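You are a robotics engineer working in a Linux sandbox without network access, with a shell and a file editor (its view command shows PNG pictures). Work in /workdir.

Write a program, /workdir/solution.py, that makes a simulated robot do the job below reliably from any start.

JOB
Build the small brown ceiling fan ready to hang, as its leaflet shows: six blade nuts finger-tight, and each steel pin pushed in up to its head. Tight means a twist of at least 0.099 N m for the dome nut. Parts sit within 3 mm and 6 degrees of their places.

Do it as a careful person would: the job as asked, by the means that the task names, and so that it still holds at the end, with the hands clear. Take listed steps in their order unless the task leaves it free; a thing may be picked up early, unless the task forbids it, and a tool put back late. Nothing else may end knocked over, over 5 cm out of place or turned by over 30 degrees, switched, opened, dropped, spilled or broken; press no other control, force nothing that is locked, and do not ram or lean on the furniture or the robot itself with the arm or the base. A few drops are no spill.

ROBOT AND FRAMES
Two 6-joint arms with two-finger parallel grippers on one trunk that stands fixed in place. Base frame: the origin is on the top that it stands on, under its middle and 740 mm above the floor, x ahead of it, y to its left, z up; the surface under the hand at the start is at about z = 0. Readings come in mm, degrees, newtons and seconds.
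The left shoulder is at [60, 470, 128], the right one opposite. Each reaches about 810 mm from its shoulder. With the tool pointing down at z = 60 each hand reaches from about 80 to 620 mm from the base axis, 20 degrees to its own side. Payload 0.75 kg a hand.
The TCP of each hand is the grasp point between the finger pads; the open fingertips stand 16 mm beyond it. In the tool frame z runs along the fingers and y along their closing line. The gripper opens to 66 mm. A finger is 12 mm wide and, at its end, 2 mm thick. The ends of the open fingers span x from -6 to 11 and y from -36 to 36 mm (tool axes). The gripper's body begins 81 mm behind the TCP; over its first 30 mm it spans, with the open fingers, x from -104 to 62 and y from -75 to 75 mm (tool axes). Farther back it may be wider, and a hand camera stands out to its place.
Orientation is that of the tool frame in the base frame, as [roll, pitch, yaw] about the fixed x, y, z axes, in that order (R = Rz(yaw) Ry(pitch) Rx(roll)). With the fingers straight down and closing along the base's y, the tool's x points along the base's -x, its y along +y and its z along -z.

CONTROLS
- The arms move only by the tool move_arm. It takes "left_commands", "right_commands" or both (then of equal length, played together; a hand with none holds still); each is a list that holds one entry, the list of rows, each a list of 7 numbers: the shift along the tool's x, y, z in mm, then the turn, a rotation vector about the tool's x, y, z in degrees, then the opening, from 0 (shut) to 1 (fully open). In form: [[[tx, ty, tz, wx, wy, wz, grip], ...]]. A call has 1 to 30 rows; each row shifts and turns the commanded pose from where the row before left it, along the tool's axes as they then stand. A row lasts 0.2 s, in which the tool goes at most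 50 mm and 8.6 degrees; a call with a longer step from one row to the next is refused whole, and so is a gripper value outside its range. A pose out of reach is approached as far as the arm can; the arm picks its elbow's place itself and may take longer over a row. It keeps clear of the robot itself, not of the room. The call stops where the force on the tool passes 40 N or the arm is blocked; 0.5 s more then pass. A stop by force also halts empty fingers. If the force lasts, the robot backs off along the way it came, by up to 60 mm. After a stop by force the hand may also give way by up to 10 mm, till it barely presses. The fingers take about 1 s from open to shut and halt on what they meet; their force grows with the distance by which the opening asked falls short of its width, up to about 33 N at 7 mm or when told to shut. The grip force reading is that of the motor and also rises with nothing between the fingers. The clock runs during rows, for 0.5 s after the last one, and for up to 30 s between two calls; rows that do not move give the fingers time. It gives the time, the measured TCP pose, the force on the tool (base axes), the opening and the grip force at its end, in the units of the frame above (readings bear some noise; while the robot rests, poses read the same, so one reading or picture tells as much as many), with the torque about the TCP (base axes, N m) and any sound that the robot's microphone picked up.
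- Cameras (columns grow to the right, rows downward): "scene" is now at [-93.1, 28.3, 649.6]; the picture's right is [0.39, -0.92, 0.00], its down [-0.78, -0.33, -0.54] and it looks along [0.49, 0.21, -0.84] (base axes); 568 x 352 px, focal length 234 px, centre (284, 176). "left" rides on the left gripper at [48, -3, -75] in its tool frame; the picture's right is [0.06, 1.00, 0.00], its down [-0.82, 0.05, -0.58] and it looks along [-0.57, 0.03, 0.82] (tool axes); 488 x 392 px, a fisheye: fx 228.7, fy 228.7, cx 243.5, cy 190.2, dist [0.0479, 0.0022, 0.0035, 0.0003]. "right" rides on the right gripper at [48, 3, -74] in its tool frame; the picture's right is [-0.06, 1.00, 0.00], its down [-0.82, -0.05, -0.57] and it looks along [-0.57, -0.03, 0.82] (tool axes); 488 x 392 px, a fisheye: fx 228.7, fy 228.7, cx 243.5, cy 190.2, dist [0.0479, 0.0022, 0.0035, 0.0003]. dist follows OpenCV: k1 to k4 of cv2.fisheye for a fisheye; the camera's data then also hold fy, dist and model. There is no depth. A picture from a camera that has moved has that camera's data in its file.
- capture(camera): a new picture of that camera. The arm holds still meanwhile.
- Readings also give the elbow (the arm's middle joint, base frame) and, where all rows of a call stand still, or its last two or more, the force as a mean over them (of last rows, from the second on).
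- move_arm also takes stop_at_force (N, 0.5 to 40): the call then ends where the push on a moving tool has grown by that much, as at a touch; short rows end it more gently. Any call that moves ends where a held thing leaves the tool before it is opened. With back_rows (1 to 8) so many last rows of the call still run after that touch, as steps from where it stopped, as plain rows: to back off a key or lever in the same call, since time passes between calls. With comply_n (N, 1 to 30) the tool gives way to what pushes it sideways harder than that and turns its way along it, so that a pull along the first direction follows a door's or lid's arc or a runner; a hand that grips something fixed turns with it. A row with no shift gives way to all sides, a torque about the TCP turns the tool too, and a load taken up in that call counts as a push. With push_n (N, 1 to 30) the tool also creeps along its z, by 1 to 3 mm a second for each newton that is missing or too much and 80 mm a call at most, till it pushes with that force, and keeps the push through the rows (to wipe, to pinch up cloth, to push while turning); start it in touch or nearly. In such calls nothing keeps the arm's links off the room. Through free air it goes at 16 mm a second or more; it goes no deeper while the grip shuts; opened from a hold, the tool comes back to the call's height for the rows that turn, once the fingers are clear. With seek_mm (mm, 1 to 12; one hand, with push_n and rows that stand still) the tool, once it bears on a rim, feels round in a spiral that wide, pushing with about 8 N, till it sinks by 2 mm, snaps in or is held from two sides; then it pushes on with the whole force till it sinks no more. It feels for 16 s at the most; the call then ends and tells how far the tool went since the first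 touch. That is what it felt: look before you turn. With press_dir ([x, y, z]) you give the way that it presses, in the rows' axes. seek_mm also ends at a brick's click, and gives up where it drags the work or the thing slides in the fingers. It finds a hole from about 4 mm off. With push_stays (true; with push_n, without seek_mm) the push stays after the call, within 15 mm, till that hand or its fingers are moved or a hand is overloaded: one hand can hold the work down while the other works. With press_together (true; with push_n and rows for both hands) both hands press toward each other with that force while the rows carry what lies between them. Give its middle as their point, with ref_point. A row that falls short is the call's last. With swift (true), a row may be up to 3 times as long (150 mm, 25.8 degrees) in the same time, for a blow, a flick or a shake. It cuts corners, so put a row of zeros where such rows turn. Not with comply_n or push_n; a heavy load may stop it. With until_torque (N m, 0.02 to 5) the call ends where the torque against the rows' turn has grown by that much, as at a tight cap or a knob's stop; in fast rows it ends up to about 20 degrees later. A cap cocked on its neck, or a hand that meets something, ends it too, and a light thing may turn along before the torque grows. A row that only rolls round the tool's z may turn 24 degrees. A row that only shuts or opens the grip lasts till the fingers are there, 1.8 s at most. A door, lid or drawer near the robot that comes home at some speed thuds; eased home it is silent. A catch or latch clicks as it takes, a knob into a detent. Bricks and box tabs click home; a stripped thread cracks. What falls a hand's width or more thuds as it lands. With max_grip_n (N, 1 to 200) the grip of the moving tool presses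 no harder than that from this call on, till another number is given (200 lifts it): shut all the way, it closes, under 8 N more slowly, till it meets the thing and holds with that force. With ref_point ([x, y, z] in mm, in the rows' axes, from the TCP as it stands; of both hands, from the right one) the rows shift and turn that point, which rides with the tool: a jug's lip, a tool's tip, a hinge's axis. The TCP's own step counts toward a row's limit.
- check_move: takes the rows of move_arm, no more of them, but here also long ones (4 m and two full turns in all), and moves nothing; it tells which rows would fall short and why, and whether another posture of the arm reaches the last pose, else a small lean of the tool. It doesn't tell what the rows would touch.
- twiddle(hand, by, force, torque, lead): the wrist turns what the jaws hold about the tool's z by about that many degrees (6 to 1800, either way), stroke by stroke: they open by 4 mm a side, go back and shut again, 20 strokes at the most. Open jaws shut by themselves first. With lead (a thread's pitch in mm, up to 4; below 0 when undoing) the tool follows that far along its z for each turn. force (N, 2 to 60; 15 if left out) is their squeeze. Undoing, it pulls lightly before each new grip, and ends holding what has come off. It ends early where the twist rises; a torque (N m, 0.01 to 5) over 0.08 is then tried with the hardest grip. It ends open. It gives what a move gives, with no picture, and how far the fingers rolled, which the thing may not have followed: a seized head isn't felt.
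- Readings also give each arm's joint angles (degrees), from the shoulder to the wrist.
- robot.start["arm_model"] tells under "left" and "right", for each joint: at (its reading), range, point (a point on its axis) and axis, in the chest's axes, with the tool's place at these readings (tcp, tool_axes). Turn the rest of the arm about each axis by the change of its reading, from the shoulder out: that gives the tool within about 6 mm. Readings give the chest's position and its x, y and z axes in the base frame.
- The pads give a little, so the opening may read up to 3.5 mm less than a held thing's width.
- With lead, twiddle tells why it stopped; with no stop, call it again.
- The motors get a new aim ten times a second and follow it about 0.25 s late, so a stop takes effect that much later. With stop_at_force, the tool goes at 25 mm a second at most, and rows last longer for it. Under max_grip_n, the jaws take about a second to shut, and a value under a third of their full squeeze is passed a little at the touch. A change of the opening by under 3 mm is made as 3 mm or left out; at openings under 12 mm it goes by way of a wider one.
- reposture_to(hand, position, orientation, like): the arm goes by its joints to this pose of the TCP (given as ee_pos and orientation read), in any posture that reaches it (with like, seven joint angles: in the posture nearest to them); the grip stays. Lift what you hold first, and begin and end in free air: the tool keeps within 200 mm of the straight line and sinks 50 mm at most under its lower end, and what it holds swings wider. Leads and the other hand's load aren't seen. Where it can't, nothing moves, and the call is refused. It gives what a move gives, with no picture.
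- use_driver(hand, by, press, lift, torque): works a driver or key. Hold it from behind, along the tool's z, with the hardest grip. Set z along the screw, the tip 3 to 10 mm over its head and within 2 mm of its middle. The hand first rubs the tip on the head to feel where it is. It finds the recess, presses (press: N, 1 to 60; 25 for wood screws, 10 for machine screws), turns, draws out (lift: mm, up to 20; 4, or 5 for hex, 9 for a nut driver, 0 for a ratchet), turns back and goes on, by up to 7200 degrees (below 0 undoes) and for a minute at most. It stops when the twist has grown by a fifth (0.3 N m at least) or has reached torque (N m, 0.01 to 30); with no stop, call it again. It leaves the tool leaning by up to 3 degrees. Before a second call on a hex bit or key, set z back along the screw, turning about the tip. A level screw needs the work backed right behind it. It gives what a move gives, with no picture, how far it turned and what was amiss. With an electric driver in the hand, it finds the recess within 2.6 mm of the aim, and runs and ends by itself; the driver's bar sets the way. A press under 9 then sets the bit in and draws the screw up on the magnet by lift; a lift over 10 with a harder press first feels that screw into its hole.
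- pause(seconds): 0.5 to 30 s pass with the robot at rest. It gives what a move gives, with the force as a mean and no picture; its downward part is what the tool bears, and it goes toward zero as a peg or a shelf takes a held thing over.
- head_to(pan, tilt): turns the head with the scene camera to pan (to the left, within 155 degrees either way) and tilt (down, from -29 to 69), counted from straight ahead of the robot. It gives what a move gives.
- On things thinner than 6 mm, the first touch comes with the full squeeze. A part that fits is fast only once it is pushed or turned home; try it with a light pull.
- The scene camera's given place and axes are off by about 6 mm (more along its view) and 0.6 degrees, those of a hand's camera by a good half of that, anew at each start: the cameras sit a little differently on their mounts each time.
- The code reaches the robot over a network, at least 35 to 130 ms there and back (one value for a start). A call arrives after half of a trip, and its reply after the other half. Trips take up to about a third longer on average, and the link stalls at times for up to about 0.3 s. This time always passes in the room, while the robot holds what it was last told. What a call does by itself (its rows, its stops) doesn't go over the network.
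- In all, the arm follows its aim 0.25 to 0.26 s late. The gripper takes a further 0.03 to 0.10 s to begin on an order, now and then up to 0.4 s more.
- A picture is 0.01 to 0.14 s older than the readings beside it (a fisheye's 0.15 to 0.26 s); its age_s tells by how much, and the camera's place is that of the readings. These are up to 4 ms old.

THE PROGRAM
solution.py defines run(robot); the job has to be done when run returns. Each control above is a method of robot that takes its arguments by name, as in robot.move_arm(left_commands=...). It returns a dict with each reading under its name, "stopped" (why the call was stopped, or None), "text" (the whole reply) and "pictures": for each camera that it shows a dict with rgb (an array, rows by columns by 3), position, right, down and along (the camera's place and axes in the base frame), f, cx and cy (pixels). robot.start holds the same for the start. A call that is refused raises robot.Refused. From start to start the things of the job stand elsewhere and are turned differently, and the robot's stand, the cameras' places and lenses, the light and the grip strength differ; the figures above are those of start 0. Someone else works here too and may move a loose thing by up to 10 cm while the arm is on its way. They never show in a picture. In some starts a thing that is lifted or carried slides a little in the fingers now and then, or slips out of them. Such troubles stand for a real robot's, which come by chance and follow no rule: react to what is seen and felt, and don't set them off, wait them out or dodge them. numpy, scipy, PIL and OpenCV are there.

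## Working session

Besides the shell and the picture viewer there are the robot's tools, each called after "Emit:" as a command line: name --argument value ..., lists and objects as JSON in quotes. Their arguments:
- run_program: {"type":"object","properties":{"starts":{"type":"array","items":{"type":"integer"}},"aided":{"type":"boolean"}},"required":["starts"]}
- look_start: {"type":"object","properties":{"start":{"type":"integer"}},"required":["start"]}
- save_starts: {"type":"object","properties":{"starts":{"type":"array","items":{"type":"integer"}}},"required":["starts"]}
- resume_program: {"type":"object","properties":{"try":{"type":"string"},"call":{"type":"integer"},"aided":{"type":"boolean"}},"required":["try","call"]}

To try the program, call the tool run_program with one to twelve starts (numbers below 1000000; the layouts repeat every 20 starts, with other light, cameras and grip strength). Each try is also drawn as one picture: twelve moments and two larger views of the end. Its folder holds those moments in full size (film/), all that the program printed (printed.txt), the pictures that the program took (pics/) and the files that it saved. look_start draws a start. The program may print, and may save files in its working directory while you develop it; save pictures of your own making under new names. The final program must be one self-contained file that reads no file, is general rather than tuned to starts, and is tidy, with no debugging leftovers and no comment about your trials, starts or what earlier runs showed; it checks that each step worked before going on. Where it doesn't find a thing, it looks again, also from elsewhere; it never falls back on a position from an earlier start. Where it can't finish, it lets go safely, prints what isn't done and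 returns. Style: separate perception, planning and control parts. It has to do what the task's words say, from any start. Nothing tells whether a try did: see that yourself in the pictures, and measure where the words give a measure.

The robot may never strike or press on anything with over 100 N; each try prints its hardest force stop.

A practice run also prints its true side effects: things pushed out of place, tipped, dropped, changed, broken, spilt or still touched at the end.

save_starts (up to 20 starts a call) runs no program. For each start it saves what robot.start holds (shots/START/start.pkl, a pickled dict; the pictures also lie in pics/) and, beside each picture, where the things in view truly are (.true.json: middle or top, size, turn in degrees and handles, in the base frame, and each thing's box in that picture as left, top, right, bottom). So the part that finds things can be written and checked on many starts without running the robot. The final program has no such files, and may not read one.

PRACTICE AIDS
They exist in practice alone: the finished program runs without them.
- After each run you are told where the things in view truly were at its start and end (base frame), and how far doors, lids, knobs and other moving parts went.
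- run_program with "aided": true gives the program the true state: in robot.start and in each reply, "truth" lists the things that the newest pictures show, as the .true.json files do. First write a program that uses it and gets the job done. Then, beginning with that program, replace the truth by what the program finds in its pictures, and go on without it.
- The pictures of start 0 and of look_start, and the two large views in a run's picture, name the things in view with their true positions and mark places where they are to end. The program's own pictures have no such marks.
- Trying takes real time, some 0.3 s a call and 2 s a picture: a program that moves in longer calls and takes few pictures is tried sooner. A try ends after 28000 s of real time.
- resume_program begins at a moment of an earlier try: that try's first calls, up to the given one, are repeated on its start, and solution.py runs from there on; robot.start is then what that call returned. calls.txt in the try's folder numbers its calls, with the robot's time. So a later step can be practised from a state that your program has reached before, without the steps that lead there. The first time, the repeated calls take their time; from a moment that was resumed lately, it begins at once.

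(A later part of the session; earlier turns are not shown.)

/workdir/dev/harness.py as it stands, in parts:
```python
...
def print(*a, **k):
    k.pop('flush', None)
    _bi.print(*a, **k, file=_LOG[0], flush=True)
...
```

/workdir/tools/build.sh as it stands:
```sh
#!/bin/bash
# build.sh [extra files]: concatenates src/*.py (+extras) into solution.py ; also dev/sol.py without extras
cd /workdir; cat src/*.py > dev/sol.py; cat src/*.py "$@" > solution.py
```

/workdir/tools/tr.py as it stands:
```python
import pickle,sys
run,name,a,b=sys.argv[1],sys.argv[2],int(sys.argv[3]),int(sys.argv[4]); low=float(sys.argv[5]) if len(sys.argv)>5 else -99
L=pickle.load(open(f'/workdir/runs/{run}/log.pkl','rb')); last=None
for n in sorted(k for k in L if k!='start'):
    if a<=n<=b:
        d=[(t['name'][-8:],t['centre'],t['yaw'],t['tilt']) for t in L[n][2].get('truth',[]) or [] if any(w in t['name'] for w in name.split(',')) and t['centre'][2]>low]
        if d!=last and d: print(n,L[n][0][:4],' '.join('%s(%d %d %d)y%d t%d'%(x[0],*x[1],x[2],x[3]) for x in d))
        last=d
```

```bash
cd /workdir; cat dev/harness.py; cat > tools/lint.py <<'EOF'
import ast, sys, builtins, re, collections
src = open(sys.argv[1] if len(sys.argv) > 1 else 'dev/sol.py').read()
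tree = ast.parse(src)
import symtable
top = symtable.symtable(src, 'x', 'exec')
defined = {s.get_name() for s in top.get_symbols() if s.is_assigned() or s.is_imported() or s.is_namespace()}
used = collections.Counter()
def walk(t):
    for s in t.get_symbols():
        if s.is_referenced() and (s.is_global() or t is top):
            used[s.get_name()] += 1
            if s.get_name() not in defined and not hasattr(builtins, s.get_name()):
                print('UNDEFINED', s.get_name(), 'in', t.get_name())
        if t.get_type() == 'function' and s.is_local() and s.is_assigned() and not s.is_referenced() and not s.is_parameter() and s.get_name() != '_':
            if not any(c for c in t.get_children() if s.get_name() in [x.get_name() for x in c.get_symbols()]) :
                print('unused local', s.get_name(), 'in', t.get_name())
        if t.get_type() == 'function' and s.is_parameter() and not s.is_referenced() and s.get_name() not in ('self', '.0'):
            def deep(c): return s.get_name() in [x.get_name() for x in c.get_symbols()] or any(deep(k) for k in c.get_children())
            if not any(deep(c) for c in t.get_children()): print('unused param', s.get_name(), 'in', t.get_name())
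    for c in t.get_children(): walk(c)
walk(top)
print('unused globals:', sorted(n for n in defined if not used[n]))
meths = {n.name for c in ast.walk(tree) if isinstance(c, ast.ClassDef) for n in c.body if isinstance(n, ast.FunctionDef)}
loads = {n.attr for n in ast.walk(tree) if isinstance(n, ast.Attribute) and isinstance(n.ctx, ast.Load)}
stores = {n.attr for n in ast.walk(tree) if isinstance(n, ast.Attribute) and isinstance(n.ctx, ast.Store)}
fields = {n.target.id for c in ast.walk(tree) if isinstance(c, ast.ClassDef) for n in c.body if isinstance(n, ast.AnnAssign)}
print('unused methods:', sorted(m for m in meths if m not in loads and not m.startswith('__')))
print('unused attrs:', sorted(a for a in stores | fields if a not in loads))
selfl = {n.attr for n in ast.walk(tree) if isinstance(n, ast.Attribute) and isinstance(n.value, ast.Name) and n.value.id in ('self', 'arm', 'room', 'joint', 'thing', 'job')}
print('unknown attrs:', sorted(a for a in selfl if a not in meths | stores | fields))
print('long lines:', [i + 1 for i, l in enumerate(src.split('\n')) if len(l) > 120])
EOF
tools/build.sh; python tools/lint.py
```

```text
# ---------------- development harness (not part of the final program) ----------------
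import pickle as _pk, time as _tm, os as _os, traceback as _tb
np.set_printoptions(precision=2, suppress=True, linewidth=200)
_G = globals()
import builtins as _bi
_LOG = [None]
def print(*a, **k):
    k.pop('flush', None)
    _bi.print(*a, **k, file=_LOG[0], flush=True)
JOINTS = [j for joint, nuts in BLADE_JOINTS for j in (joint, *nuts)] + HANGER_JOINTS
class _P(_pk.Pickler):
    def persistent_id(s, o):
        if isinstance(o, Kind): return ('g', [k for k, v in _G.items() if v is o][0])
        if isinstance(o, type) and _G.get(o.__name__) is o and o.__module__ == Kind.__module__: return ('g', o.__name__)
        if isinstance(o, (Recorder, Replayer)): return ('robot', 0)
        if isinstance(o, Joint): return ('joint', JOINTS.index(o))
    def reducer_override(s, o):
        if not isinstance(o, type) and type(o).__module__ == Kind.__module__ and _G.get(type(o).__name__) is type(o):
            d = dict(o.__dict__)
            return object.__new__, (type(o),), d
        return NotImplemented
def _load(f, robot):
    class U(_pk.Unpickler):
        def persistent_load(s, p):
            if p[0] == 'lump': return [v for k, v in RESTS.items() if k.name == p[1]][0][p[2]][2][0]
            if p[0] == 'joint': return JOINTS[p[1]]
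            return robot if p[0] == 'robot' else _G[p[1]]
    return U(open(f, 'rb')).load()
def _strip(r):
    r = dict(r)
    if r.get('pictures'): r['pictures'] = {c: {k: v for k, v in p.items() if k != 'rgb'} for c, p in r['pictures'].items()}
    return r
class Recorder:
    live = True
    def __init__(s, robot, n=0):
        s.r, s.start, s.Refused, s.n, s.log, s.wall = robot, robot.start, robot.Refused, n, {}, {}
        s.log['start'] = robot.start; s.truth = robot.start.get('truth'); s.t = 0
    def __getattr__(s, name):
        def call(**k):
            t = _tm.time()
            try: r = getattr(s.r, name)(**k)
            except s.Refused as e:
                print('REFUSED', name, e); raise
            s.n += 1; s.log[s.n] = (name, k, _strip(r)); s.wall[name] = s.wall.get(name, 0) + _tm.time() - t
            s.truth = r.get('truth', s.truth); s.t = r.get('t', s.t)
            extra = [l for l in r.get('text', '').split('\n') if not (l.startswith('stops so far') or l.startswith(('t:', 'left_', 'right_', 'chest', 'head pan', 'truth', 'left joints allow', 'right joints allow')))]
            if extra and name != 'capture': print('   #%d %s:' % (s.n, name), ' | '.join(extra)[:600])
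            return r
        return call
    def save(s): _pk.dump(s.log, open('log.pkl', 'wb'))
class Replayer:
    live = False
    class Refused(Exception): pass
    def __init__(s, folder, n=0):
        s.f, s.n, s.log = folder, n, _pk.load(open(folder + '/log.pkl', 'rb')); s.start = s.log['start']; s.truth = None; s.t = 0; s.wall = {}
    def reply(s, n):
        r = dict(s.log[n][2])
        if r.get('pictures'):
            import glob
            caps = [k for k in s.log if k != 'start' and s.log[k][2].get('pictures')]
            files = [f for f in sorted(glob.glob(s.f + '/pics/*.png'), key=lambda f: int(f.split('/')[-1].split('_')[0])) if '/000_' not in f]
            f = files[len(files) - len(caps) + caps.index(n)]
            r['pictures'] = {c: {**p, 'rgb': cv2.imread(f)[..., ::-1].copy()} for c, p in r['pictures'].items()}
        return r
    def __getattr__(s, name):
        def call(**k):
            if s.n + 1 not in s.log or s.log[s.n + 1][0] != name: raise EOFError('replay diverges at %d: %s' % (s.n + 1, name))
            s.n += 1; r = s.reply(s.n); s.truth = r.get('truth', s.truth); s.t = r.get('t', s.t)
            return r
        return call
    def save(s): pass
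def checkpoint(job, name):
    R = job.robot
    print('== %s  call %d  t %.0f  cpu %.0f  wall' % (name, R.n, R.t, _tm.process_time()), {k: round(v) for k, v in R.wall.items()}, flush=True)
    if R.live: _P(open('ck_%03d.pkl' % R.n, 'wb')).dump(job); R.save()
    _sheets(R)
_fit0, _SHOTS, _ROBOT, TRACE = fit, [], [None], [True]
def fit(mesh, guesses, views, blockers=None, keep=2):
    import sys
    r = _fit0(mesh, guesses, views, blockers, keep)
    who = sys._getframe(1).f_code.co_name
    if who == 'fit_near_or_far': who = sys._getframe(2).f_code.co_name + ('+far' if keep == 3 else '')
    if TRACE[0] and len(views) == 1 and hasattr(views[0], 'shot') and who not in ('detect', 'sight_landmark'):
        v, n = views[0], _ROBOT[0].n if _ROBOT[0] else 0
        g = guesses[0][0]; tool = v.T @ inv(_MOUNT[0]); p = tool @ shift(0, 0, 12)
        d = difference(p, r.T @ inv(g) @ p)
        text = '%s s%.2f n%d c%.2f' % (who, r.support, r.count, r.contrast)
        print('   #%d %s  moved(tool axes) %s' % (n, text, d))
        if not _SHOTS or _SHOTS[-1][0] is not v.rgb: _SHOTS.append([v.rgb, n, [], []])
        o = Outline(v, mesh, r.T, np.zeros((0, 3, 3)) if blockers is None else blockers, 1500)
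        _SHOTS[-1][2].append(v.project(apply(r.T, o.local))); _SHOTS[-1][3].append(text)
    return r
_MOUNT = [pose((48, -3, -75), Rotation.from_matrix(np.array([[0.06, 1, 0], [-0.82, 0.05, -0.58], [-0.57, 0.03, 0.82]]).T).as_matrix())]
def _sheets(R, out='.'):
    while _SHOTS:
        part = _SHOTS[:12]; del _SHOTS[:12]; M = np.zeros((520 * -(-len(part) // 4), 2000, 3), np.uint8)
        for k, (rgb, n, pts, texts) in enumerate(part):
            s = 1.9; A = np.array([[-s, 0, 250 + s * 243], [0, -s, 260 + s * 125]])
            im = cv2.warpAffine(rgb[..., ::-1].copy(), A, (500, 520), flags=cv2.INTER_CUBIC)
            for j, (P, t) in enumerate(zip(pts, texts)):
                col = [(0, 255, 0), (255, 255, 0), (255, 0, 255), (0, 0, 255)][j % 4]
                for p in P @ A[:, :2].T + A[:, 2]: cv2.circle(im, tuple(p.round().astype(int)), 0, col, -1)
                cv2.putText(im, '#%d %s' % (n, t), (3, 14 + 15 * j), 0, .45, col)
            M[k // 4 * 520:k // 4 * 520 + 520, k % 4 * 500:k % 4 * 500 + 500] = im
        cv2.imwrite('%s/dbg_%03d.jpg' % (out, part[0][1]), M, [1, 92])
def truth(job, name=None, low=-99):
    T = job.robot.truth or []
    for t in T:
        if (name is None or name in t['name']) and (t['centre'][2] > low): print('     truth', t['name'], t['centre'], 'yaw', t['yaw'], 'tilt', t['tilt'])
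def state(arm, text=''):
    r = arm.reply; s = arm.side
    print('   @%d %s tool %s width %.1f gripF %.1f F %s Tq %s bias %s' % (_ROBOT[0].n, text, arm.tool[:3, 3], arm.width, r[s + '_grip_force'], r[s + '_wrist_force'], r[s + '_torque'], arm.bias))
_settle0 = Arm.settle
def _settle(self, *a, **k):
    n = _ROBOT[0].n if _ROBOT[0] else 0; r = _settle0(self, *a, **k)
    if _ROBOT[0]: print('   settle %d calls -> %.2f' % (_ROBOT[0].n - n, r))
    return r
Arm.settle = _settle
_follow0, _FOL = Arm.follow, []
def _follow(self, path, rest=1, touching=False, **k):
    q0 = self.q.copy(); r = _follow0(self, path, rest, touching, **k)
    if self.robot.live:
        h = self.hold; _FOL.append((self.side, _ROBOT[0].n, q0, np.array(path)[-1], self.q.copy(), self.aim.copy(), self.bias.copy(), touching, self.sure, h and h.thing.kind.name))
    return r
Arm.follow = _follow
RESUME, LIMIT = None, 900
_rock0 = Assembly.see_rocking
def _rock(self, view, bore, *a):
    r = _rock0(self, view, bore, *a); print('   rocking', difference(bore, r)); truth(self, 'shackle' if bore[2, 3] > 200 else 'rod', 60); return r
Assembly.see_rocking = _rock
def _upgrade(job):
    for t in job.room.things: t.confirmed = getattr(t, 'confirmed', False)
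    for arm in (job.left, job.right):
        if not hasattr(arm, 'bias'): arm.carry(arm.hold); arm.sure = False
class Overtime(BaseException): pass
def _watchdog(seconds):
    import threading, ctypes, signal
    main = threading.get_ident()
    def bark():
        _tm.sleep(seconds); ctypes.pythonapi.PyThreadState_SetAsyncExc(ctypes.c_ulong(main), ctypes.py_object(Overtime)); _tm.sleep(90); _os._exit(3)
    threading.Thread(target=bark, daemon=True).start()
def run(robot):
    _watchdog(LIMIT)
    R = _ROBOT[0] = Recorder(robot, RESUME[1] if RESUME else 0); _LOG[0] = open('log.txt', 'w')
    try:
        job = None
        if RESUME: job = _load('/workdir/runs/%s/ck_%03d.pkl' % RESUME, R); job.__class__ = Assembly; _upgrade(job)
        experiment(R, job)
    except (Exception, Overtime): print(_tb.format_exc()); _bi.print(_tb.format_exc()[-300:])
    finally: _sheets(R); R.save(); _pk.dump(_FOL, open('follow.pkl', 'wb')); print('maxrss', __import__('resource').getrusage(0).ru_maxrss // 1024, 'calls', R.n, 't', R.t, 'cpu', round(_tm.process_time()), {k: round(v) for k, v in R.wall.items()})
_detect0 = detect
def detect(kind, *a, **k):
    r = _detect0(kind, *a, **k)
    if _LOG[0]: print('detect', kind.name, ' '.join('(%d,%d)m%.2f' % (*apply(f.T, kind.middle)[:2], f.merit) for f in r))
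    return r

def _name(a):
    if isinstance(a, Joint): return '%s#%d' % (a.kind.name, JOINTS.index(a))
    if isinstance(a, Thing): return '%s(%d,%d,%d)' % (a.kind.name, *a.middle)
    if isinstance(a, Kind): return a.name
    if isinstance(a, Arm): return a.side
    if isinstance(a, Stance): return 'lean%d/h%d' % (angle_between(a.tool[:3, 2], -EZ), heading(-a.tool[:3, 0]))
    if isinstance(a, (bool, np.bool_)): return str(a)
    if isinstance(a, (int, float)): return '%.2f' % a
    if isinstance(a, np.ndarray) and a.ndim == 1: return str(a)
    if isinstance(a, tuple): return ' '.join(map(_name, a))
    return ''
def _trace(cls, name, after=None):
    f0 = getattr(cls, name)
    def f(self, *a, **k):
        if not _LOG[0]: return f0(self, *a, **k)
        print('> %s %s  @%d' % (name, _name(a), _ROBOT[0].n))
        r = f0(self, *a, **k)
        if _name(r): print('< %s %s' % (name, _name(r)))
        if after: after(self, *a)
        return r
    setattr(cls, name, f)
def _after_mount(job, joint):
    truth(job, joint.kind.name.split()[-1], 60); checkpoint(job, 'done ' + _name(joint))
def _after_take(job, arm, thing, stance):
    state(arm, 'held'); print('     hold', difference(PADS, arm.hold.T @ stance.grasp.T @ PADS)); truth(job, thing.kind.name.split()[-1], thing.middle[2] - 15)
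for _n in 'put align insert insert_pin pinch press_home set_nut reseat inspect measure park search start_nut sight_nut run_down tighten turn_in confirm check_pins true_heading check_blade withdraw find_holes call_right_arm'.split(): _trace(Assembly, _n)
_trace(Assembly, 'advance', lambda job, arm, *a: state(arm))
_trace(Assembly, 'take', _after_take); _trace(Assembly, 'mount', _after_mount); _trace(Assembly, 'screw_on', _after_mount)
unused param ys in box
unused param zs in box
unused local a in drum
unused param ys in brick
unused param zs in brick
unused param width in finger_corners
unused param side in finger_corners
unused local xx in edges
unused local xy in edges
unused local yy in edges
unused local slopes in edges
unused local kernel in edges_within
unused param mesh in outlines
unused param T in outlines
unused param blockers in outlines
unused param most in outlines
unused param kind in headings
unused local x in find_backdrop
unused param kind in loose
unused param things in others
unused param height in rescue_grasps
unused param depth in rescue_grasps
unused param width in rescue_grasps
unused param leans in rescue_grasps
unused param slack in rescue_grasps
unused param near in best_stance
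unused param kind in admit
unused param confirmed in admit
unused param way in room
unused param droops in shadow
unused local obstacles in move_to
unused local obstacles in reseat
unused globals: ['EX', 'blade_joint', 'nut_joint', 'run', 'swing']
unused methods: ['on_level']
unused attrs: []
unknown attrs: ['AXES', 'FRICTION', 'FRICTION_PER_NM', 'REACH', 'SAG', 'SAG_PER_NM', 'SCATTER', 'SIGMAS', 'WRIST_STIFFNESS']
long lines: [1516, 1800, 1932, 1960, 2228, 2534]
```

```bash
cd /workdir; sed -i "s/'put align insert insert_pin pinch/'put align insert insert_pin feed_pin line_up_holes set_right pinch/" dev/harness.py; cat > /tmp/x.py <<'EOF'

LIMIT = 1300
DROPS = {n: [] for n in range(46, 54)}
EOF
tools/build.sh dev/harness.py dev/x_full.py /tmp/x.py; python -c "import ast;ast.parse(open('solution.py').read())"
```

```text
(no output)
```

Emit:
run_program --starts '[46,47,48,49,50,51]' --aided true

```text
start 46: the program ran to its end; ended at 1005 s after 626 calls; force stops 0; side effects: none; picture: runs/032_start46/film.png
truly, at the start (base frame, mm): short fan blade middle [384.0, -7.0, 8.0], turned 3.0 degrees; short fan blade middle [370.0, -112.0, 8.0], turned 0.0 degrees; short fan blade middle [432.0, -257.0, 8.0], turned 15.0 degrees; down rod middle [385.0, 490.0, 105.0], turned -90.0 degrees; steel pin middle [440.0, 410.0, 15.0], turned -177.0 degrees; bell canopy middle [165.0, 216.0, 33.0], turned -61.0 degrees; trim ring middle [310.0, 246.0, 6.0], turned -80.0 degrees; cup canopy middle [253.0, 351.0, 27.0], turned -75.0 degrees; shackle middle [396.0, 430.0, 31.0], turned -97.0 degrees; steel pin middle [480.0, 410.0, 15.0], turned -3.0 degrees; rubber reel middle [430.0, 335.0, 23.0], turned 0.0 degrees; steel pin middle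 [520.0, 410.0, 15.0], turned -177.0 degrees; dome nut middle [444.0, 227.0, 8.0], turned -58.0 degrees; dome nut middle [480.0, 250.0, 8.0], turned -107.0 degrees; dome nut middle [430.0, 94.0, 8.0], turned -110.0 degrees; dome nut middle [441.0, 269.0, 8.0], turned -96.0 degrees
truly, at the end (base frame, mm): short fan blade middle [384.0, -7.0, 8.0], turned 3.0 degrees; short fan blade middle [370.0, -112.0, 8.0], turned 0.0 degrees; short fan blade middle [432.0, -257.0, 8.0], turned 15.0 degrees; down rod middle [335.0, 150.0, 205.0], turned -88.0 degrees; steel pin middle [335.0, 150.0, 285.0], turned -178.0 degrees; bell canopy middle [335.0, 149.0, 131.0], turned -88.0 degrees; trim ring middle [335.0, 150.0, 170.0], turned 10.0 degrees; cup canopy middle [335.0, 149.0, 203.0], turned -129.0 degrees; shackle middle [336.0, 150.0, 303.0], turned -88.0 degrees; rubber reel middle [336.0, 149.0, 321.0], turned 2.0 degrees; steel pin middle [335.0, 150.0, 320.0], turned 2.0 degrees; dome nut middle [444.0, 227.0, 8.0], turned -58.0 degrees; dome nut middle [480.0, 250.0, 8.0], turned -107.0 degrees; dome nut middle [430.0, 94.0, 8.0], turned -110.0 degrees; dome nut middle [441.0, 269.0, 8.0], turned -96.0 degrees; dome nut middle [396.0, 92.0, 8.0], turned -66.0 degrees

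start 47: the program ran to its end; ended at 187 s after 115 calls; force stops 0; side effects: sf rod is still touched; picture: runs/032_start47/film.png
truly, at the start (base frame, mm): short fan blade middle [314.0, 3.0, 8.0], turned 0.0 degrees; short fan blade middle [378.0, -105.0, 8.0], turned -5.0 degrees; short fan blade middle [304.0, -234.0, 8.0], turned -1.0 degrees; down rod middle [385.0, 490.0, 105.0], turned -90.0 degrees; steel pin middle [440.0, 410.0, 15.0], turned -177.0 degrees; bell canopy middle [217.0, 335.0, 33.0], turned -90.0 degrees; trim ring middle [423.0, 251.0, 6.0], turned -116.0 degrees; cup canopy middle [233.0, 468.0, 27.0], turned -98.0 degrees; shackle middle [372.0, 410.0, 31.0], turned -94.0 degrees; steel pin middle [480.0, 410.0, 15.0], turned -3.0 degrees; rubber reel middle [430.0, 335.0, 23.0], turned 0.0 degrees; steel pin middle [520.0, 410.0, 15.0], turned -177.0 degrees; dome nut middle [451.0, 197.0, 8.0], turned -117.0 degrees; dome nut middle [449.0, 141.0, 8.0], turned -56.0 degrees; dome nut middle [454.0, 78.0, 8.0], turned -59.0 degrees; dome nut middle [487.0, -8.0, 8.0], turned -61.0 degrees
truly, at the end (base frame, mm): short fan blade middle [314.0, 3.0, 8.0], turned 0.0 degrees; short fan blade middle [378.0, -105.0, 8.0], turned -5.0 degrees; short fan blade middle [304.0, -234.0, 8.0], turned -1.0 degrees; down rod middle [334.0, 152.0, 233.0], turned -79.0 degrees; steel pin middle [440.0, 410.0, 15.0], turned -177.0 degrees; bell canopy middle [217.0, 335.0, 33.0], turned -90.0 degrees; trim ring middle [423.0, 251.0, 6.0], turned -116.0 degrees; cup canopy middle [233.0, 468.0, 27.0], turned -98.0 degrees; shackle middle [372.0, 410.0, 31.0], turned -94.0 degrees; steel pin middle [480.0, 410.0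, 15.0], turned -3.0 degrees; rubber reel middle [430.0, 335.0, 23.0], turned 0.0 degrees; steel pin middle [520.0, 410.0, 15.0], turned -177.0 degrees; dome nut middle [451.0, 197.0, 8.0], turned -117.0 degrees; dome nut middle [449.0, 141.0, 8.0], turned -56.0 degrees; dome nut middle [500.0, 217.0, 8.0], turned -75.0 degrees; dome nut middle [454.0, 78.0, 8.0], turned -59.0 degrees
tion.py", line 3107, in experiment
    for joint in HANGER_JOINTS: job.persist(job.mount, joint, tries=5)
                                ~~~~~~~~~~~^^^^^^^^^^^^^^^^^^^^^^^^^^^
  File "solution.py", line 2354, in persist
    raise Trouble(str(trouble))
<run_path>.Trouble: the left hand is held back

start 48: the program ran to its end; ended at 741 s after 472 calls; force stops 0; side effects: none; picture: runs/032_start48/film.png
truly, at the start (base frame, mm): short fan blade middle [245.0, -1.0, 8.0], turned 3.0 degrees; short fan blade middle [367.0, -111.0, 8.0], turned -1.0 degrees; short fan blade middle [325.0, -243.0, 8.0], turned -18.0 degrees; down rod middle [385.0, 490.0, 105.0], turned -90.0 degrees; steel pin middle [440.0, 410.0, 15.0], turned -177.0 degrees; bell canopy middle [208.0, 316.0, 33.0], turned -87.0 degrees; trim ring middle [321.0, 277.0, 6.0], turned -68.0 degrees; cup canopy middle [253.0, 448.0, 27.0], turned -91.0 degrees; shackle middle [370.0, 405.0, 31.0], turned -110.0 degrees; steel pin middle [480.0, 410.0, 15.0], turned -3.0 degrees; rubber reel middle [430.0, 335.0, 23.0], turned 0.0 degrees; steel pin middle [520.0, 410.0, 15.0], turned -177.0 degrees; dome nut middle [460.0, 261.0, 8.0], turned -115.0 degrees; dome nut middle [444.0, 162.0, 8.0], turned -83.0 degrees; dome nut middle [419.0, 82.0, 8.0], turned -55.0 degrees; dome nut middle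 [467.0, 75.0, 8.0], turned -58.0 degrees
truly, at the end (base frame, mm): short fan blade middle [245.0, -1.0, 8.0], turned 3.0 degrees; short fan blade middle [367.0, -111.0, 8.0], turned -1.0 degrees; short fan blade middle [325.0, -243.0, 8.0], turned -18.0 degrees; down rod middle [335.0, 150.0, 205.0], turned -91.0 degrees; bell canopy middle [335.0, 149.0, 131.0], turned -26.0 degrees; trim ring middle [335.0, 150.0, 170.0], turned -56.0 degrees; cup canopy middle [335.0, 149.0, 203.0], turned -93.0 degrees; shackle middle [335.0, 150.0, 303.0], turned -92.0 degrees; steel pin middle [335.0, 150.0, 285.0], turned -180.0 degrees; rubber reel middle [335.0, 149.0, 321.0], turned -2.0 degrees; steel pin middle [335.0, 150.0, 320.0], turned -2.0 degrees; dome nut middle [460.0, 261.0, 8.0], turned -115.0 degrees; dome nut middle [444.0, 162.0, 8.0], turned -83.0 degrees; dome nut middle [419.0, 82.0, 8.0], turned -55.0 degrees; dome nut middle [467.0, 75.0, 8.0], turned -58.0 degrees; dome nut middle [503.0, 165.0, 8.0], turned -116.0 degrees

start 49: the program ran to its end; ended at 859 s after 531 calls; force stops 0; side effects: none; picture: runs/032_start49/film.png
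truly, at the start (base frame, mm): short fan blade middle [274.0, -12.0, 8.0], turned 1.0 degrees; short fan blade middle [370.0, -112.0, 8.0], turned 0.0 degrees; short fan blade middle [313.0, -257.0, 8.0], turned -8.0 degrees; down rod middle [385.0, 490.0, 105.0], turned -90.0 degrees; steel pin middle [440.0, 410.0, 15.0], turned -177.0 degrees; bell canopy middle [287.0, 318.0, 33.0], turned -81.0 degrees; trim ring middle [387.0, 241.0, 6.0], turned -96.0 degrees; cup canopy middle [286.0, 470.0, 27.0], turned -101.0 degrees; shackle middle [455.0, 292.0, 31.0], turned -85.0 degrees; steel pin middle [480.0, 410.0, 15.0], turned -3.0 degrees; rubber reel middle [430.0, 335.0, 23.0], turned 0.0 degrees; steel pin middle [520.0, 410.0, 15.0], turned -177.0 degrees; dome nut middle [530.0, 334.0, 8.0], turned -108.0 degrees; dome nut middle [448.0, 216.0, 8.0], turned -82.0 degrees; dome nut middle [496.0, 209.0, 8.0], turned -86.0 degrees; dome nut middle [450.0, 138.0, 8.0], turned -122.0 degrees
truly, at the end (base frame, mm): short fan blade middle [274.0, -12.0, 8.0], turned 1.0 degrees; short fan blade middle [370.0, -112.0, 8.0], turned 0.0 degrees; short fan blade middle [313.0, -257.0, 8.0], turned -8.0 degrees; down rod middle [335.0, 150.0, 205.0], turned -89.0 degrees; steel pin middle [335.0, 150.0, 320.0], turned 179.0 degrees; bell canopy middle [336.0, 150.0, 131.0], turned -33.0 degrees; trim ring middle [336.0, 149.0, 170.0], turned -122.0 degrees; cup canopy middle [336.0, 149.0, 203.0], turned -113.0 degrees; shackle middle [335.0, 150.0, 303.0], turned -91.0 degrees; rubber reel middle [335.0, 149.0, 321.0], turned -1.0 degrees; steel pin middle [335.0, 150.0, 285.0], turned -179.0 degrees; dome nut middle [530.0, 334.0, 8.0], turned -108.0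 degrees; dome nut middle [448.0, 216.0, 8.0], turned -82.0 degrees; dome nut middle [496.0, 209.0, 8.0], turned -86.0 degrees; dome nut middle [450.0, 138.0, 8.0], turned -122.0 degrees; dome nut middle [465.0, 73.0, 8.0], turned -108.0 degrees

start 50: the program ran to its end; ended at 647 s after 401 calls; force stops 0; side effects: none; picture: runs/032_start50/film.png
truly, at the start (base frame, mm): short fan blade middle [370.0, -5.0, 8.0], turned 0.0 degrees; short fan blade middle [370.0, -112.0, 8.0], turned 0.0 degrees; short fan blade middle [357.0, -261.0, 8.0], turned 18.0 degrees; down rod middle [385.0, 490.0, 105.0], turned -90.0 degrees; steel pin middle [440.0, 410.0, 15.0], turned -177.0 degrees; bell canopy middle [242.0, 326.0, 33.0], turned -81.0 degrees; trim ring middle [362.0, 336.0, 6.0], turned -70.0 degrees; cup canopy middle [242.0, 469.0, 27.0], turned -97.0 degrees; shackle middle [373.0, 409.0, 31.0], turned -81.0 degrees; steel pin middle [480.0, 410.0, 15.0], turned -3.0 degrees; rubber reel middle [430.0, 335.0, 23.0], turned 0.0 degrees; steel pin middle [520.0, 410.0, 15.0], turned -177.0 degrees; dome nut middle [377.0, 224.0, 8.0], turned -78.0 degrees; dome nut middle [424.0, 161.0, 8.0], turned -80.0 degrees; dome nut middle [451.0, 234.0, 8.0], turned -91.0 degrees; dome nut middle [503.0, 162.0, 8.0], turned -73.0 degrees
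truly, at the end (base frame, mm): short fan blade middle [370.0, -5.0, 8.0], turned 0.0 degrees; short fan blade middle [370.0, -112.0, 8.0], turned 0.0 degrees; short fan blade middle [357.0, -261.0, 8.0], turned 18.0 degrees; down rod middle [335.0, 150.0, 205.0], turned -92.0 degrees; bell canopy middle [335.0, 149.0, 131.0], turned -140.0 degrees; trim ring middle [335.0, 150.0, 170.0], turned -97.0 degrees; cup canopy middle [335.0, 149.0, 203.0], turned 161.0 degrees; shackle middle [335.0, 150.0, 303.0], turned -91.0 degrees; steel pin middle [335.0, 150.0, 285.0], turned -3.0 degrees; rubber reel middle [336.0, 149.0, 321.0], turned -1.0 degrees; steel pin middle [335.0, 150.0, 320.0], turned 0.0 degrees; dome nut middle [424.0, 161.0, 8.0], turned -80.0 degrees; dome nut middle [451.0, 234.0, 8.0], turned -91.0 degrees; dome nut middle [503.0, 162.0, 8.0], turned -73.0 degrees; dome nut middle [469.0, 97.0, 8.0], turned -97.0 degrees; dome nut middle [469.0, 137.0, 8.0], turned -81.0 degrees

start 51: the program ran to its end; ended at 1002 s after 592 calls; force stops 0; side effects: none; picture: runs/032_start51/film.png
truly, at the start (base frame, mm): short fan blade middle [351.0, -5.0, 8.0], turned 4.0 degrees; short fan blade middle [370.0, -112.0, 8.0], turned 0.0 degrees; short fan blade middle [290.0, -264.0, 8.0], turned -20.0 degrees; down rod middle [385.0, 490.0, 105.0], turned -90.0 degrees; steel pin middle [440.0, 410.0, 15.0], turned -177.0 degrees; bell canopy middle [280.0, 323.0, 33.0], turned -88.0 degrees; trim ring middle [289.0, 234.0, 6.0], turned -110.0 degrees; cup canopy middle [273.0, 453.0, 27.0], turned -66.0 degrees; shackle middle [368.0, 424.0, 31.0], turned -114.0 degrees; steel pin middle [480.0, 410.0, 15.0],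 turned -3.0 degrees; rubber reel middle [430.0, 335.0, 23.0], turned 0.0 degrees; steel pin middle [520.0, 410.0, 15.0], turned -177.0 degrees; dome nut middle [438.0, 202.0, 8.0], turned -117.0 degrees; dome nut middle [500.0, 256.0, 8.0], turned -53.0 degrees; dome nut middle [409.0, 246.0, 8.0], turned -115.0 degrees; dome nut middle [436.0, 158.0, 8.0], turned -75.0 degrees
truly, at the end (base frame, mm): short fan blade middle [351.0, -5.0, 8.0], turned 4.0 degrees; short fan blade middle [370.0, -112.0, 8.0], turned 0.0 degrees; short fan blade middle [290.0, -264.0, 8.0], turned -20.0 degrees; down rod middle [335.0, 150.0, 205.0], turned -89.0 degrees; bell canopy middle [335.0, 149.0, 131.0], turned -40.0 degrees; trim ring middle [335.0, 150.0, 170.0], turned -110.0 degrees; cup canopy middle [335.0, 149.0, 203.0], turned -66.0 degrees; shackle middle [335.0, 150.0, 303.0], turned -91.0 degrees; steel pin middle [335.0, 151.0, 285.0], turned -179.0 degrees; rubber reel middle [335.0, 149.0, 321.0], turned -1.0 degrees; steel pin middle [335.0, 150.0, 320.0], turned 0.0 degrees; dome nut middle [438.0, 202.0, 8.0], turned -117.0 degrees; dome nut middle [500.0, 256.0, 8.0], turned -53.0 degrees; dome nut middle [409.0, 246.0, 8.0], turned -115.0 degrees; dome nut middle [436.0, 158.0, 8.0], turned -75.0 degrees; dome nut middle [468.0, 123.0, 8.0], turned -106.0 degrees
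```

```bash
cd /workdir; for n in 46 47 48 49 50 51; do echo "--- $n"; grep -E "^==|^trouble|^> (search|park|line_up|reseat)|^maxrss|^< (pinch|feed_pin)" runs/032_start$n/log.txt | cut -c1-110; done
```

```text
--- 46
> search nut  @48
== surveyed  call 61  t 126  cpu 23  wall {'reposture_to': 1, 'move_arm': 74, 'capture': 32}
== done rod#9  call 95  t 177  cpu 26  wall {'reposture_to': 1, 'move_arm': 110, 'capture': 43}
< feed_pin True
< pinch 37.40
== done pin#10  call 141  t 243  cpu 28  wall {'reposture_to': 1, 'move_arm': 162, 'capture': 55}
== done bell canopy#11  call 170  t 292  cpu 31  wall {'reposture_to': 1, 'move_arm': 204, 'capture': 63}
> park trim ring(322,244,6)  @170
== done trim ring#12  call 220  t 373  cpu 38  wall {'reposture_to': 1, 'move_arm': 281, 'capture': 78}
== done cup canopy#13  call 245  t 411  cpu 41  wall {'reposture_to': 1, 'move_arm': 322, 'capture': 87}
== done shackle#14  call 274  t 459  cpu 43  wall {'reposture_to': 1, 'move_arm': 374, 'capture': 95}
< feed_pin True
< pinch 36.70
< pinch 37.10
< pinch 36.30
< pinch 37.10
< pinch 35.90
< pinch 36.70
< pinch 36.70
trouble: the pin does not go in up to its head
== done pin#15  call 433  t 706  cpu 48  wall {'reposture_to': 1, 'move_arm': 637, 'capture': 113}
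== done reel#16  call 472  t 767  cpu 51  wall {'reposture_to': 1, 'move_arm': 684, 'capture': 122}
< feed_pin True
< pinch 28.50
< pinch 45.60
< pinch 37.80
== done pin#17  call 560  t 894  cpu 55  wall {'reposture_to': 1, 'move_arm': 787, 'capture': 134}
< pinch 37.10
< pinch 36.70
< pinch 37.10
== done pin#15  call 621  t 993  cpu 57  wall {'reposture_to': 1, 'move_arm': 878, 'capture': 138}
== done pin#17  call 625  t 999  cpu 58  wall {'reposture_to': 1, 'move_arm': 881, 'capture': 139}
maxrss 290 calls 626 t 1005.5 cpu 58 {'reposture_to': 1, 'move_arm': 884, 'capture': 139}
--- 47
== surveyed  call 42  t 70  cpu 22  wall {'reposture_to': 1, 'move_arm': 37, 'capture': 29}
trouble: the left hand is held back
trouble: the left hand is held back
trouble: the left hand is held back
trouble: the left hand is held back
trouble: the left hand is held back
maxrss 281 calls 115 t 186.7 cpu 26 {'reposture_to': 1, 'move_arm': 131, 'capture': 47}
--- 48
== surveyed  call 43  t 71  cpu 22  wall {'reposture_to': 1, 'move_arm': 39, 'capture': 27}
== done rod#9  call 76  t 139  cpu 24  wall {'reposture_to': 1, 'move_arm': 84, 'capture': 39}
< feed_pin True
< pinch 37.30
== done pin#10  call 125  t 208  cpu 26  wall {'reposture_to': 1, 'move_arm': 134, 'capture': 50}
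== done bell canopy#11  call 156  t 257  cpu 29  wall {'reposture_to': 1, 'move_arm': 175, 'capture': 58}
== done trim ring#12  call 183  t 296  cpu 31  wall {'reposture_to': 1, 'move_arm': 208, 'capture': 66}
== done cup canopy#13  call 212  t 338  cpu 34  wall {'reposture_to': 1, 'move_arm': 261, 'capture': 75}
== done shackle#14  call 245  t 384  cpu 36  wall {'reposture_to': 1, 'move_arm': 303, 'capture': 84}
trouble: the pin has slid in the fingers
trouble: the pin is not where it was
> search pin [327.85 323.42   4.89]  @272
< feed_pin True
< pinch 36.00
< pinch 36.60
< pinch 36.30
== done pin#15  call 367  t 582  cpu 44  wall {'reposture_to': 1, 'move_arm': 499, 'capture': 110}
== done reel#16  call 400  t 634  cpu 46  wall {'reposture_to': 1, 'move_arm': 537, 'capture': 117}
< feed_pin True
< pinch 37.60
== done pin#17  call 464  t 724  cpu 49  wall {'reposture_to': 1, 'move_arm': 634, 'capture': 131}
== done pin#15  call 469  t 732  cpu 50  wall {'reposture_to': 1, 'move_arm': 638, 'capture': 132}
maxrss 290 calls 472 t 741.0 cpu 50 {'reposture_to': 1, 'move_arm': 643, 'capture': 132}
--- 49
== surveyed  call 46  t 74  cpu 20  wall {'reposture_to': 1, 'move_arm': 44, 'capture': 28}
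== done rod#9  call 84  t 146  cpu 22  wall {'reposture_to': 1, 'move_arm': 93, 'capture': 40}
trouble: the left arm was stopped: stopped in row 10 (left hand): the held thing left the tool; the commanded 
> search pin [441.32 408.64  60.19]  @94
< feed_pin True
< pinch 37.40
== done pin#10  call 159  t 275  cpu 31  wall {'reposture_to': 1, 'move_arm': 183, 'capture': 59}
== done bell canopy#11  call 185  t 319  cpu 34  wall {'reposture_to': 1, 'move_arm': 228, 'capture': 69}
trouble: the trim ring is not where it was
> search trim ring [386.39 239.25   6.  ]  @190
== done trim ring#12  call 229  t 399  cpu 41  wall {'reposture_to': 1, 'move_arm': 299, 'capture': 86}
== done cup canopy#13  call 254  t 439  cpu 44  wall {'reposture_to': 1, 'move_arm': 343, 'capture': 95}
== done shackle#14  call 287  t 490  cpu 45  wall {'reposture_to': 1, 'move_arm': 397, 'capture': 104}
< feed_pin True
< pinch 36.50
== done pin#15  call 344  t 570  cpu 48  wall {'reposture_to': 1, 'move_arm': 477, 'capture': 115}
== done reel#16  call 377  t 623  cpu 50  wall {'reposture_to': 1, 'move_arm': 521, 'capture': 124}
> park pin(443,429,12)  @377
trouble: the pin has slid in the fingers
trouble: the pin is not where it was
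> search pin [289.38 312.84   5.59]  @425
< feed_pin False
< feed_pin True
< pinch 37.80
== done pin#17  call 524  t 843  cpu 61  wall {'reposture_to': 1, 'move_arm': 695, 'capture': 159}
== done pin#15  call 528  t 850  cpu 62  wall {'reposture_to': 1, 'move_arm': 698, 'capture': 160}
maxrss 290 calls 531 t 859.3 cpu 62 {'reposture_to': 1, 'move_arm': 703, 'capture': 160}
--- 50
== surveyed  call 41  t 67  cpu 21  wall {'reposture_to': 1, 'move_arm': 37, 'capture': 31}
== done rod#9  call 73  t 135  cpu 23  wall {'reposture_to': 1, 'move_arm': 80, 'capture': 43}
< feed_pin True
< pinch 37.40
== done pin#10  call 123  t 210  cpu 25  wall {'reposture_to': 1, 'move_arm': 137, 'capture': 55}
== done bell canopy#11  call 154  t 267  cpu 28  wall {'reposture_to': 1, 'move_arm': 181, 'capture': 64}
== done trim ring#12  call 185  t 313  cpu 31  wall {'reposture_to': 1, 'move_arm': 226, 'capture': 74}
== done cup canopy#13  call 213  t 358  cpu 33  wall {'reposture_to': 1, 'move_arm': 272, 'capture': 85}
== done shackle#14  call 250  t 414  cpu 35  wall {'reposture_to': 1, 'move_arm': 330, 'capture': 95}
< feed_pin True
< pinch 36.70
== done pin#15  call 309  t 498  cpu 38  wall {'reposture_to': 1, 'move_arm': 433, 'capture': 108}
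== done reel#16  call 342  t 553  cpu 40  wall {'reposture_to': 1, 'move_arm': 475, 'capture': 117}
< feed_pin True
< pinch 38.00
== done pin#17  call 395  t 632  cpu 43  wall {'reposture_to': 1, 'move_arm': 561, 'capture': 129}
== done pin#15  call 399  t 639  cpu 43  wall {'reposture_to': 1, 'move_arm': 566, 'capture': 130}
maxrss 284 calls 401 t 646.7 cpu 44 {'reposture_to': 1, 'move_arm': 571, 'capture': 130}
--- 51
== surveyed  call 45  t 73  cpu 20  wall {'reposture_to': 1, 'move_arm': 44, 'capture': 29}
== done rod#9  call 86  t 149  cpu 22  wall {'reposture_to': 1, 'move_arm': 94, 'capture': 40}
< feed_pin True
< pinch 37.40
== done pin#10  call 135  t 219  cpu 25  wall {'reposture_to': 1, 'move_arm': 148, 'capture': 50}
== done bell canopy#11  call 167  t 269  cpu 27  wall {'reposture_to': 1, 'move_arm': 191, 'capture': 58}
trouble: the trim ring is not where it was
> search trim ring [293.03 230.26   6.  ]  @172
== done trim ring#12  call 243  t 377  cpu 35  wall {'reposture_to': 1, 'move_arm': 291, 'capture': 84}
== done cup canopy#13  call 272  t 421  cpu 38  wall {'reposture_to': 1, 'move_arm': 334, 'capture': 93}
== done shackle#14  call 306  t 469  cpu 40  wall {'reposture_to': 1, 'move_arm': 387, 'capture': 102}
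< feed_pin True
< pinch 27.60
== done pin#15  call 354  t 532  cpu 42  wall {'reposture_to': 1, 'move_arm': 451, 'capture': 113}
== done reel#16  call 386  t 584  cpu 45  wall {'reposture_to': 1, 'move_arm': 491, 'capture': 122}
< feed_pin True
> reseat pin#17 [  0.23  -0.06 -21.09  -0.63   0.32  -0.  ] 10.00  @423
trouble: the pin is not where it was
> search pin [337.93 166.98 322.1 ]  @432
> reseat pin#17 [  0.6   -0.17 -21.16  -1.87  -0.38   0.02] 10.00  @511
trouble: the pin is not where it was
> reseat pin#17 [  0.62  -0.27 -21.23  -3.18  -0.21  -0.02] 10.00  @522
trouble: the pin is not where it was
< pinch 27.60
< pinch 51.40
< pinch 37.80
== done pin#17  call 586  t 987  cpu 86  wall {'reposture_to': 2, 'move_arm': 754, 'capture': 166}
== done pin#15  call 590  t 994  cpu 86  wall {'reposture_to': 2, 'move_arm': 758, 'capture': 167}
maxrss 296 calls 592 t 1001.9 cpu 87 {'reposture_to': 2, 'move_arm': 761, 'capture': 167}
```

```bash
cd /workdir; grep -v "^detect" runs/032_start47/log.txt | tail -90 | cut -c1-260
```

```text
> advance left  [0. 0. 1.] 13.00  @66
< advance 13.22
   @67  tool [327.96 141.62 311.85] width 20.2 gripF 32.5 F [4.9, -4.6, 2.1] Tq [0.12, 0.14, -0.02] bias [-0.1  -0.23 -0.25 -0.12 -0.1   0.  ]
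   #68 see_held s0.53 n321 c0.09  moved(tool axes) [-0.49  0.04 -0.49  0.23  1.7   0.28]
   #68 see_held+far s0.52 n323 c0.09  moved(tool axes) [ 0.73  0.01 -2.42 -0.02  1.39 -0.15]
> advance left  [0. 0. 1.] -2.50  @68
< advance 11.55
   @69  tool [325.35 142.03 309.48] width 20.2 gripF 33.0 F [2.2, -1.7, 10.5] Tq [0.12, 0.22, -0.07] bias [-0.1  -0.23 -0.25 -0.12 -0.1   0.  ]
   #70 see_held s0.49 n319 c0.10  moved(tool axes) [ 1.09 -0.    0.35  0.11 -0.04 -0.46]
   #70 see_held+far s0.53 n313 c0.10  moved(tool axes) [ 0.24  0.08  0.88 -0.03  2.5  -1.16]
> advance left  [0. 0. 1.] 44.00  @71
< advance 44.64
   @72  tool [324.94 141.98 343.04] width 20.2 gripF 33.6 F [-2.9, 3.1, -4.4] Tq [-0.06, -0.09, -0.02] bias [-0.1  -0.23 -0.25 -0.12 -0.1   0.  ]
> align left rod#9 motor(328,139,69)   @72
   #75 see_held s0.60 n311 c0.24  moved(tool axes) [ 0.03  0.11 -0.52 -0.18  0.3  -0.59]
   #75 see_held+far s0.60 n311 c0.23  moved(tool axes) [ 0.26  0.2  -1.02 -0.34  0.25 -1.04]
   #75 see_fan s0.91 n153 c0.48  moved(tool axes) [-0.06 -0.06 -0.1  -0.04 -0.04 -0.01]
trouble: the left hand is held back
> withdraw left  @79
> mount rod#9  @82
> insert left rod#9 motor(328,139,68)   @82
> align left rod#9 motor(328,139,68)   @82
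   #84 see_held s0.58 n305 c0.25  moved(tool axes) [-0.01  0.1   0.5  -0.26  1.93 -0.17]
   #84 see_held+far s0.60 n302 c0.21  moved(tool axes) [-1.1   0.19  3.09 -0.06  3.32  0.11]
   #84 see_fan s0.90 n165 c0.49  moved(tool axes) [ 0.16 -0.27 -0.13  0.   -0.01  0.06]
trouble: the left hand is held back
> withdraw left  @88
> mount rod#9  @91
> insert left rod#9 motor(328,139,69)   @91
> align left rod#9 motor(328,139,69)   @91
   #93 see_held s0.61 n294 c0.20  moved(tool axes) [-0.13  0.04  0.18 -0.14  2.74 -0.02]
   #93 see_held+far s0.61 n290 c0.20  moved(tool axes) [-0.64  0.05  1.08 -0.22  3.25 -0.12]
   #93 see_fan s0.91 n146 c0.45  moved(tool axes) [-0.23 -0.14 -0.3  -0.12 -0.08 -0.19]
trouble: the left hand is held back
> withdraw left  @97
> mount rod#9  @100
> insert left rod#9 motor(328,139,69)   @100
> align left rod#9 motor(328,139,69)   @100
   #102 see_held s0.59 n267 c0.24  moved(tool axes) [-0.11  0.04 -0.09  0.    1.78 -0.13]
   #102 see_held+far s0.59 n261 c0.22  moved(tool axes) [ 0.25  0.    3.11  0.05  2.83 -0.04]
   #102 see_fan s0.92 n104 c0.43  moved(tool axes) [ 0.3   0.   -0.16  0.    0.01  0.02]
trouble: the left hand is held back
> withdraw left  @106
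> mount rod#9  @109
> insert left rod#9 motor(328,139,69)   @109
> align left rod#9 motor(328,139,69)   @109
   #111 see_held s0.65 n258 c0.27  moved(tool axes) [-0.22  0.06 -0.   -0.2   1.93 -0.13]
   #111 see_held+far s0.68 n278 c0.26  moved(tool axes) [-4.59  0.28 -5.32 -0.16  3.39 -0.21]
   #111 see_fan s0.93 n88 c0.40  moved(tool axes) [-0.04 -0.29 -0.04  0.05 -0.02  0.04]
trouble: the left hand is held back
Traceback (most recent call last):
  File "solution.py", line 2350, in persist
    return step(*arguments)
  File "solution.py", line 3064, in f
    r = f0(self, *a, **k)
  File "solution.py", line 2704, in mount
    self.bring(joint)
    ~~~~~~~~~~^^^^^^^
  File "solution.py", line 2614, in bring
    (self.insert_pin if joint.kind is PIN else self.insert)(arm, joint, host, seat)
    ~~~~~~~~~~~~~~~~~~~~~~~~~~~~~~~~~~~~~~~~~~~~~~~~~~~~~~~^^^^^^^^^^^^^^^^^^^^^^^^
  File "solution.py", line 3064, in f
    r = f0(self, *a, **k)
  File "solution.py", line 2211, in insert
    self.poise(arm, goal, (joint.depth + 3) * way, joint.tip)
    ~~~~~~~~~~^^^^^^^^^^^^^^^^^^^^^^^^^^^^^^^^^^^^^^^^^^^^^^^
  File "solution.py", line 2185, in poise
    arm.settle(tool, apply(arm.hold.T, point), way, within)
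    ~~~~~~~~~~^^^^^^^^^^^^^^^^^^^^^^^^^^^^^^^^^^^^^^^^^^^^^
  File "solution.py", line 3006, in _settle
    n = _ROBOT[0].n if _ROBOT[0] else 0; r = _settle0(self, *a, **k)
                                             ~~~~~~~~^^^^^^^^^^^^^^^
  File "solution.py", line 1742, in settle
    raise Trouble(f"the {self.side} hand is held back")
<run_path>.Trouble: the left hand is held back

During handling of the above exception, another exception occurred:

Traceback (most recent call last):
  File "solution.py", line 3039, in run
    experiment(R, job)
    ~~~~~~~~~~^^^^^^^^
  File "solution.py", line 3107, in experiment
    for joint in HANGER_JOINTS: job.persist(job.mount, joint, tries=5)
                                ~~~~~~~~~~~^^^^^^^^^^^^^^^^^^^^^^^^^^^
  File "solution.py", line 2354, in persist
    raise Trouble(str(trouble))
<run_path>.Trouble: the left hand is held back

maxrss 281 calls 115 t 186.7 cpu 26 {'reposture_to': 1, 'move_arm': 131, 'capture': 47}
```

```bash
cd /workdir; grep -v "^detect" runs/032_start47/log.txt | sed -n '/== surveyed/,/withdraw/p' | cut -c1-240 | head -70; python tools/tr.py 032_start47 rod 42 84 | cut -c1-200; ls runs/032_start47/*.jpg
```

```text
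== surveyed  call 42  t 70  cpu 22  wall {'reposture_to': 1, 'move_arm': 37, 'capture': 29}
> mount rod#9  @42
> find_holes rod(386,478,105)  @42
> take left rod(386,478,105) lean11/h-95  @48
   #50 see_loose s0.87 n265 c0.90  moved(tool axes) [ 1.4   0.03 -2.56 -0.46 -0.38 -2.18]
   settle 0 calls -> 0.58
   #56 see_held s0.64 n293 c0.65  moved(tool axes) [ 0.01 -0.19  0.76  0.14 -1.12  1.04]
   #56 see_held+far s0.73 n284 c0.72  moved(tool axes) [ 1.31 -0.07 10.66  0.12  1.3  -0.15]
   @56 held tool [386.   477.25 232.35] width 20.2 gripF 33.9 F [0.0, 1.4, -3.8] Tq [0.03, -0.16, 0.02] bias [ 0.    0.04 -0.23  0.    0.25 -0.21]
     hold [-0.12 -0.16  0.33  0.14 -1.02  1.05]
> insert left rod#9 motor(328,139,69)   @56
> align left rod#9 motor(328,139,69)   @56
   #59 see_held s0.38 n299 c0.10  moved(tool axes) [ 0.83 -0.08  0.81  0.02  2.12 -0.9 ]
   #59 see_held+far s0.48 n312 c0.03  moved(tool axes) [ 0.16 -0.51  7.    0.55  8.59  2.87]
   #59 see_fan s0.92 n349 c0.58  moved(tool axes) [ 0.55 -0.24 -0.36  0.04 -0.06  0.24]
   #61 see_held s0.51 n311 c0.09  moved(tool axes) [0.47 0.05 0.86 0.08 1.83 0.21]
   #61 see_held+far s0.51 n314 c0.08  moved(tool axes) [ 2.37 -0.16  0.33 -0.13  2.53  0.79]
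   #61 see_fan s0.90 n243 c0.54  moved(tool axes) [ 0.14  0.28 -0.08 -0.06 -0.   -0.01]
   settle 1 calls -> 0.49
> advance left  [0. 0. 1.] 22.00  @64
< advance 22.71
   @65  tool [327.9  141.71 317.32] width 20.2 gripF 32.9 F [3.8, -4.5, 1.5] Tq [0.13, 0.12, -0.03] bias [-0.1  -0.23 -0.25 -0.12 -0.1   0.  ]
   #66 see_held s0.48 n317 c0.10  moved(tool axes) [ 0.96  0.05  1.08  0.15  2.19 -0.34]
   #66 see_held+far s0.51 n315 c0.11  moved(tool axes) [-0.29  0.1   4.71  0.02  3.27 -0.8 ]
> advance left  [0. 0. 1.] 13.00  @66
< advance 13.22
   @67  tool [327.96 141.62 311.85] width 20.2 gripF 32.5 F [4.9, -4.6, 2.1] Tq [0.12, 0.14, -0.02] bias [-0.1  -0.23 -0.25 -0.12 -0.1   0.  ]
   #68 see_held s0.53 n321 c0.09  moved(tool axes) [-0.49  0.04 -0.49  0.23  1.7   0.28]
   #68 see_held+far s0.52 n323 c0.09  moved(tool axes) [ 0.73  0.01 -2.42 -0.02  1.39 -0.15]
> advance left  [0. 0. 1.] -2.50  @68
< advance 11.55
   @69  tool [325.35 142.03 309.48] width 20.2 gripF 33.0 F [2.2, -1.7, 10.5] Tq [0.12, 0.22, -0.07] bias [-0.1  -0.23 -0.25 -0.12 -0.1   0.  ]
   #70 see_held s0.49 n319 c0.10  moved(tool axes) [ 1.09 -0.    0.35  0.11 -0.04 -0.46]
   #70 see_held+far s0.53 n313 c0.10  moved(tool axes) [ 0.24  0.08  0.88 -0.03  2.5  -1.16]
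> advance left  [0. 0. 1.] 44.00  @71
< advance 44.64
   @72  tool [324.94 141.98 343.04] width 20.2 gripF 33.6 F [-2.9, 3.1, -4.4] Tq [-0.06, -0.09, -0.02] bias [-0.1  -0.23 -0.25 -0.12 -0.1   0.  ]
> align left rod#9 motor(328,139,69)   @72
   #75 see_held s0.60 n311 c0.24  moved(tool axes) [ 0.03  0.11 -0.52 -0.18  0.3  -0.59]
   #75 see_held+far s0.60 n311 c0.23  moved(tool axes) [ 0.26  0.2  -1.02 -0.34  0.25 -1.04]
   #75 see_fan s0.91 n153 c0.48  moved(tool axes) [-0.06 -0.06 -0.1  -0.04 -0.04 -0.01]
trouble: the left hand is held back
> withdraw left  @79
42 capt down rod(385 490 105)y-90 t0
55 move down rod(385 490 128)y-87 t0
57 move down rod(459 349 228)y-90 t15
58 move down rod(336 160 228)y-84 t7
60 move down rod(335 160 233)y-79 t6
61 capt down rod(334 160 233)y-79 t6
62 move down rod(333 161 227)y-78 t7
63 move down rod(333 161 221)y-78 t7
64 move down rod(334 161 221)y-79 t7
65 move down rod(334 162 214)y-78 t7
67 move down rod(334 162 208)y-78 t7
69 move down rod(332 162 206)y-77 t7
72 move down rod(332 163 240)y-77 t7
73 move down rod(336 157 309)y-79 t2
74 move down rod(336 156 239)y-79 t2
76 move down rod(336 155 233)y-80 t2
77 move down rod(335 155 233)y-79 t2
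78 move down rod(335 154 233)y-80 t2
79 move down rod(335 153 233)y-80 t2
81 move down rod(335 154 233)y-80 t2
82 move down rod(335 154 276)y-79 t2
83 move down rod(336 160 236)y-79 t4
runs/032_start47/dbg_050.jpg
```

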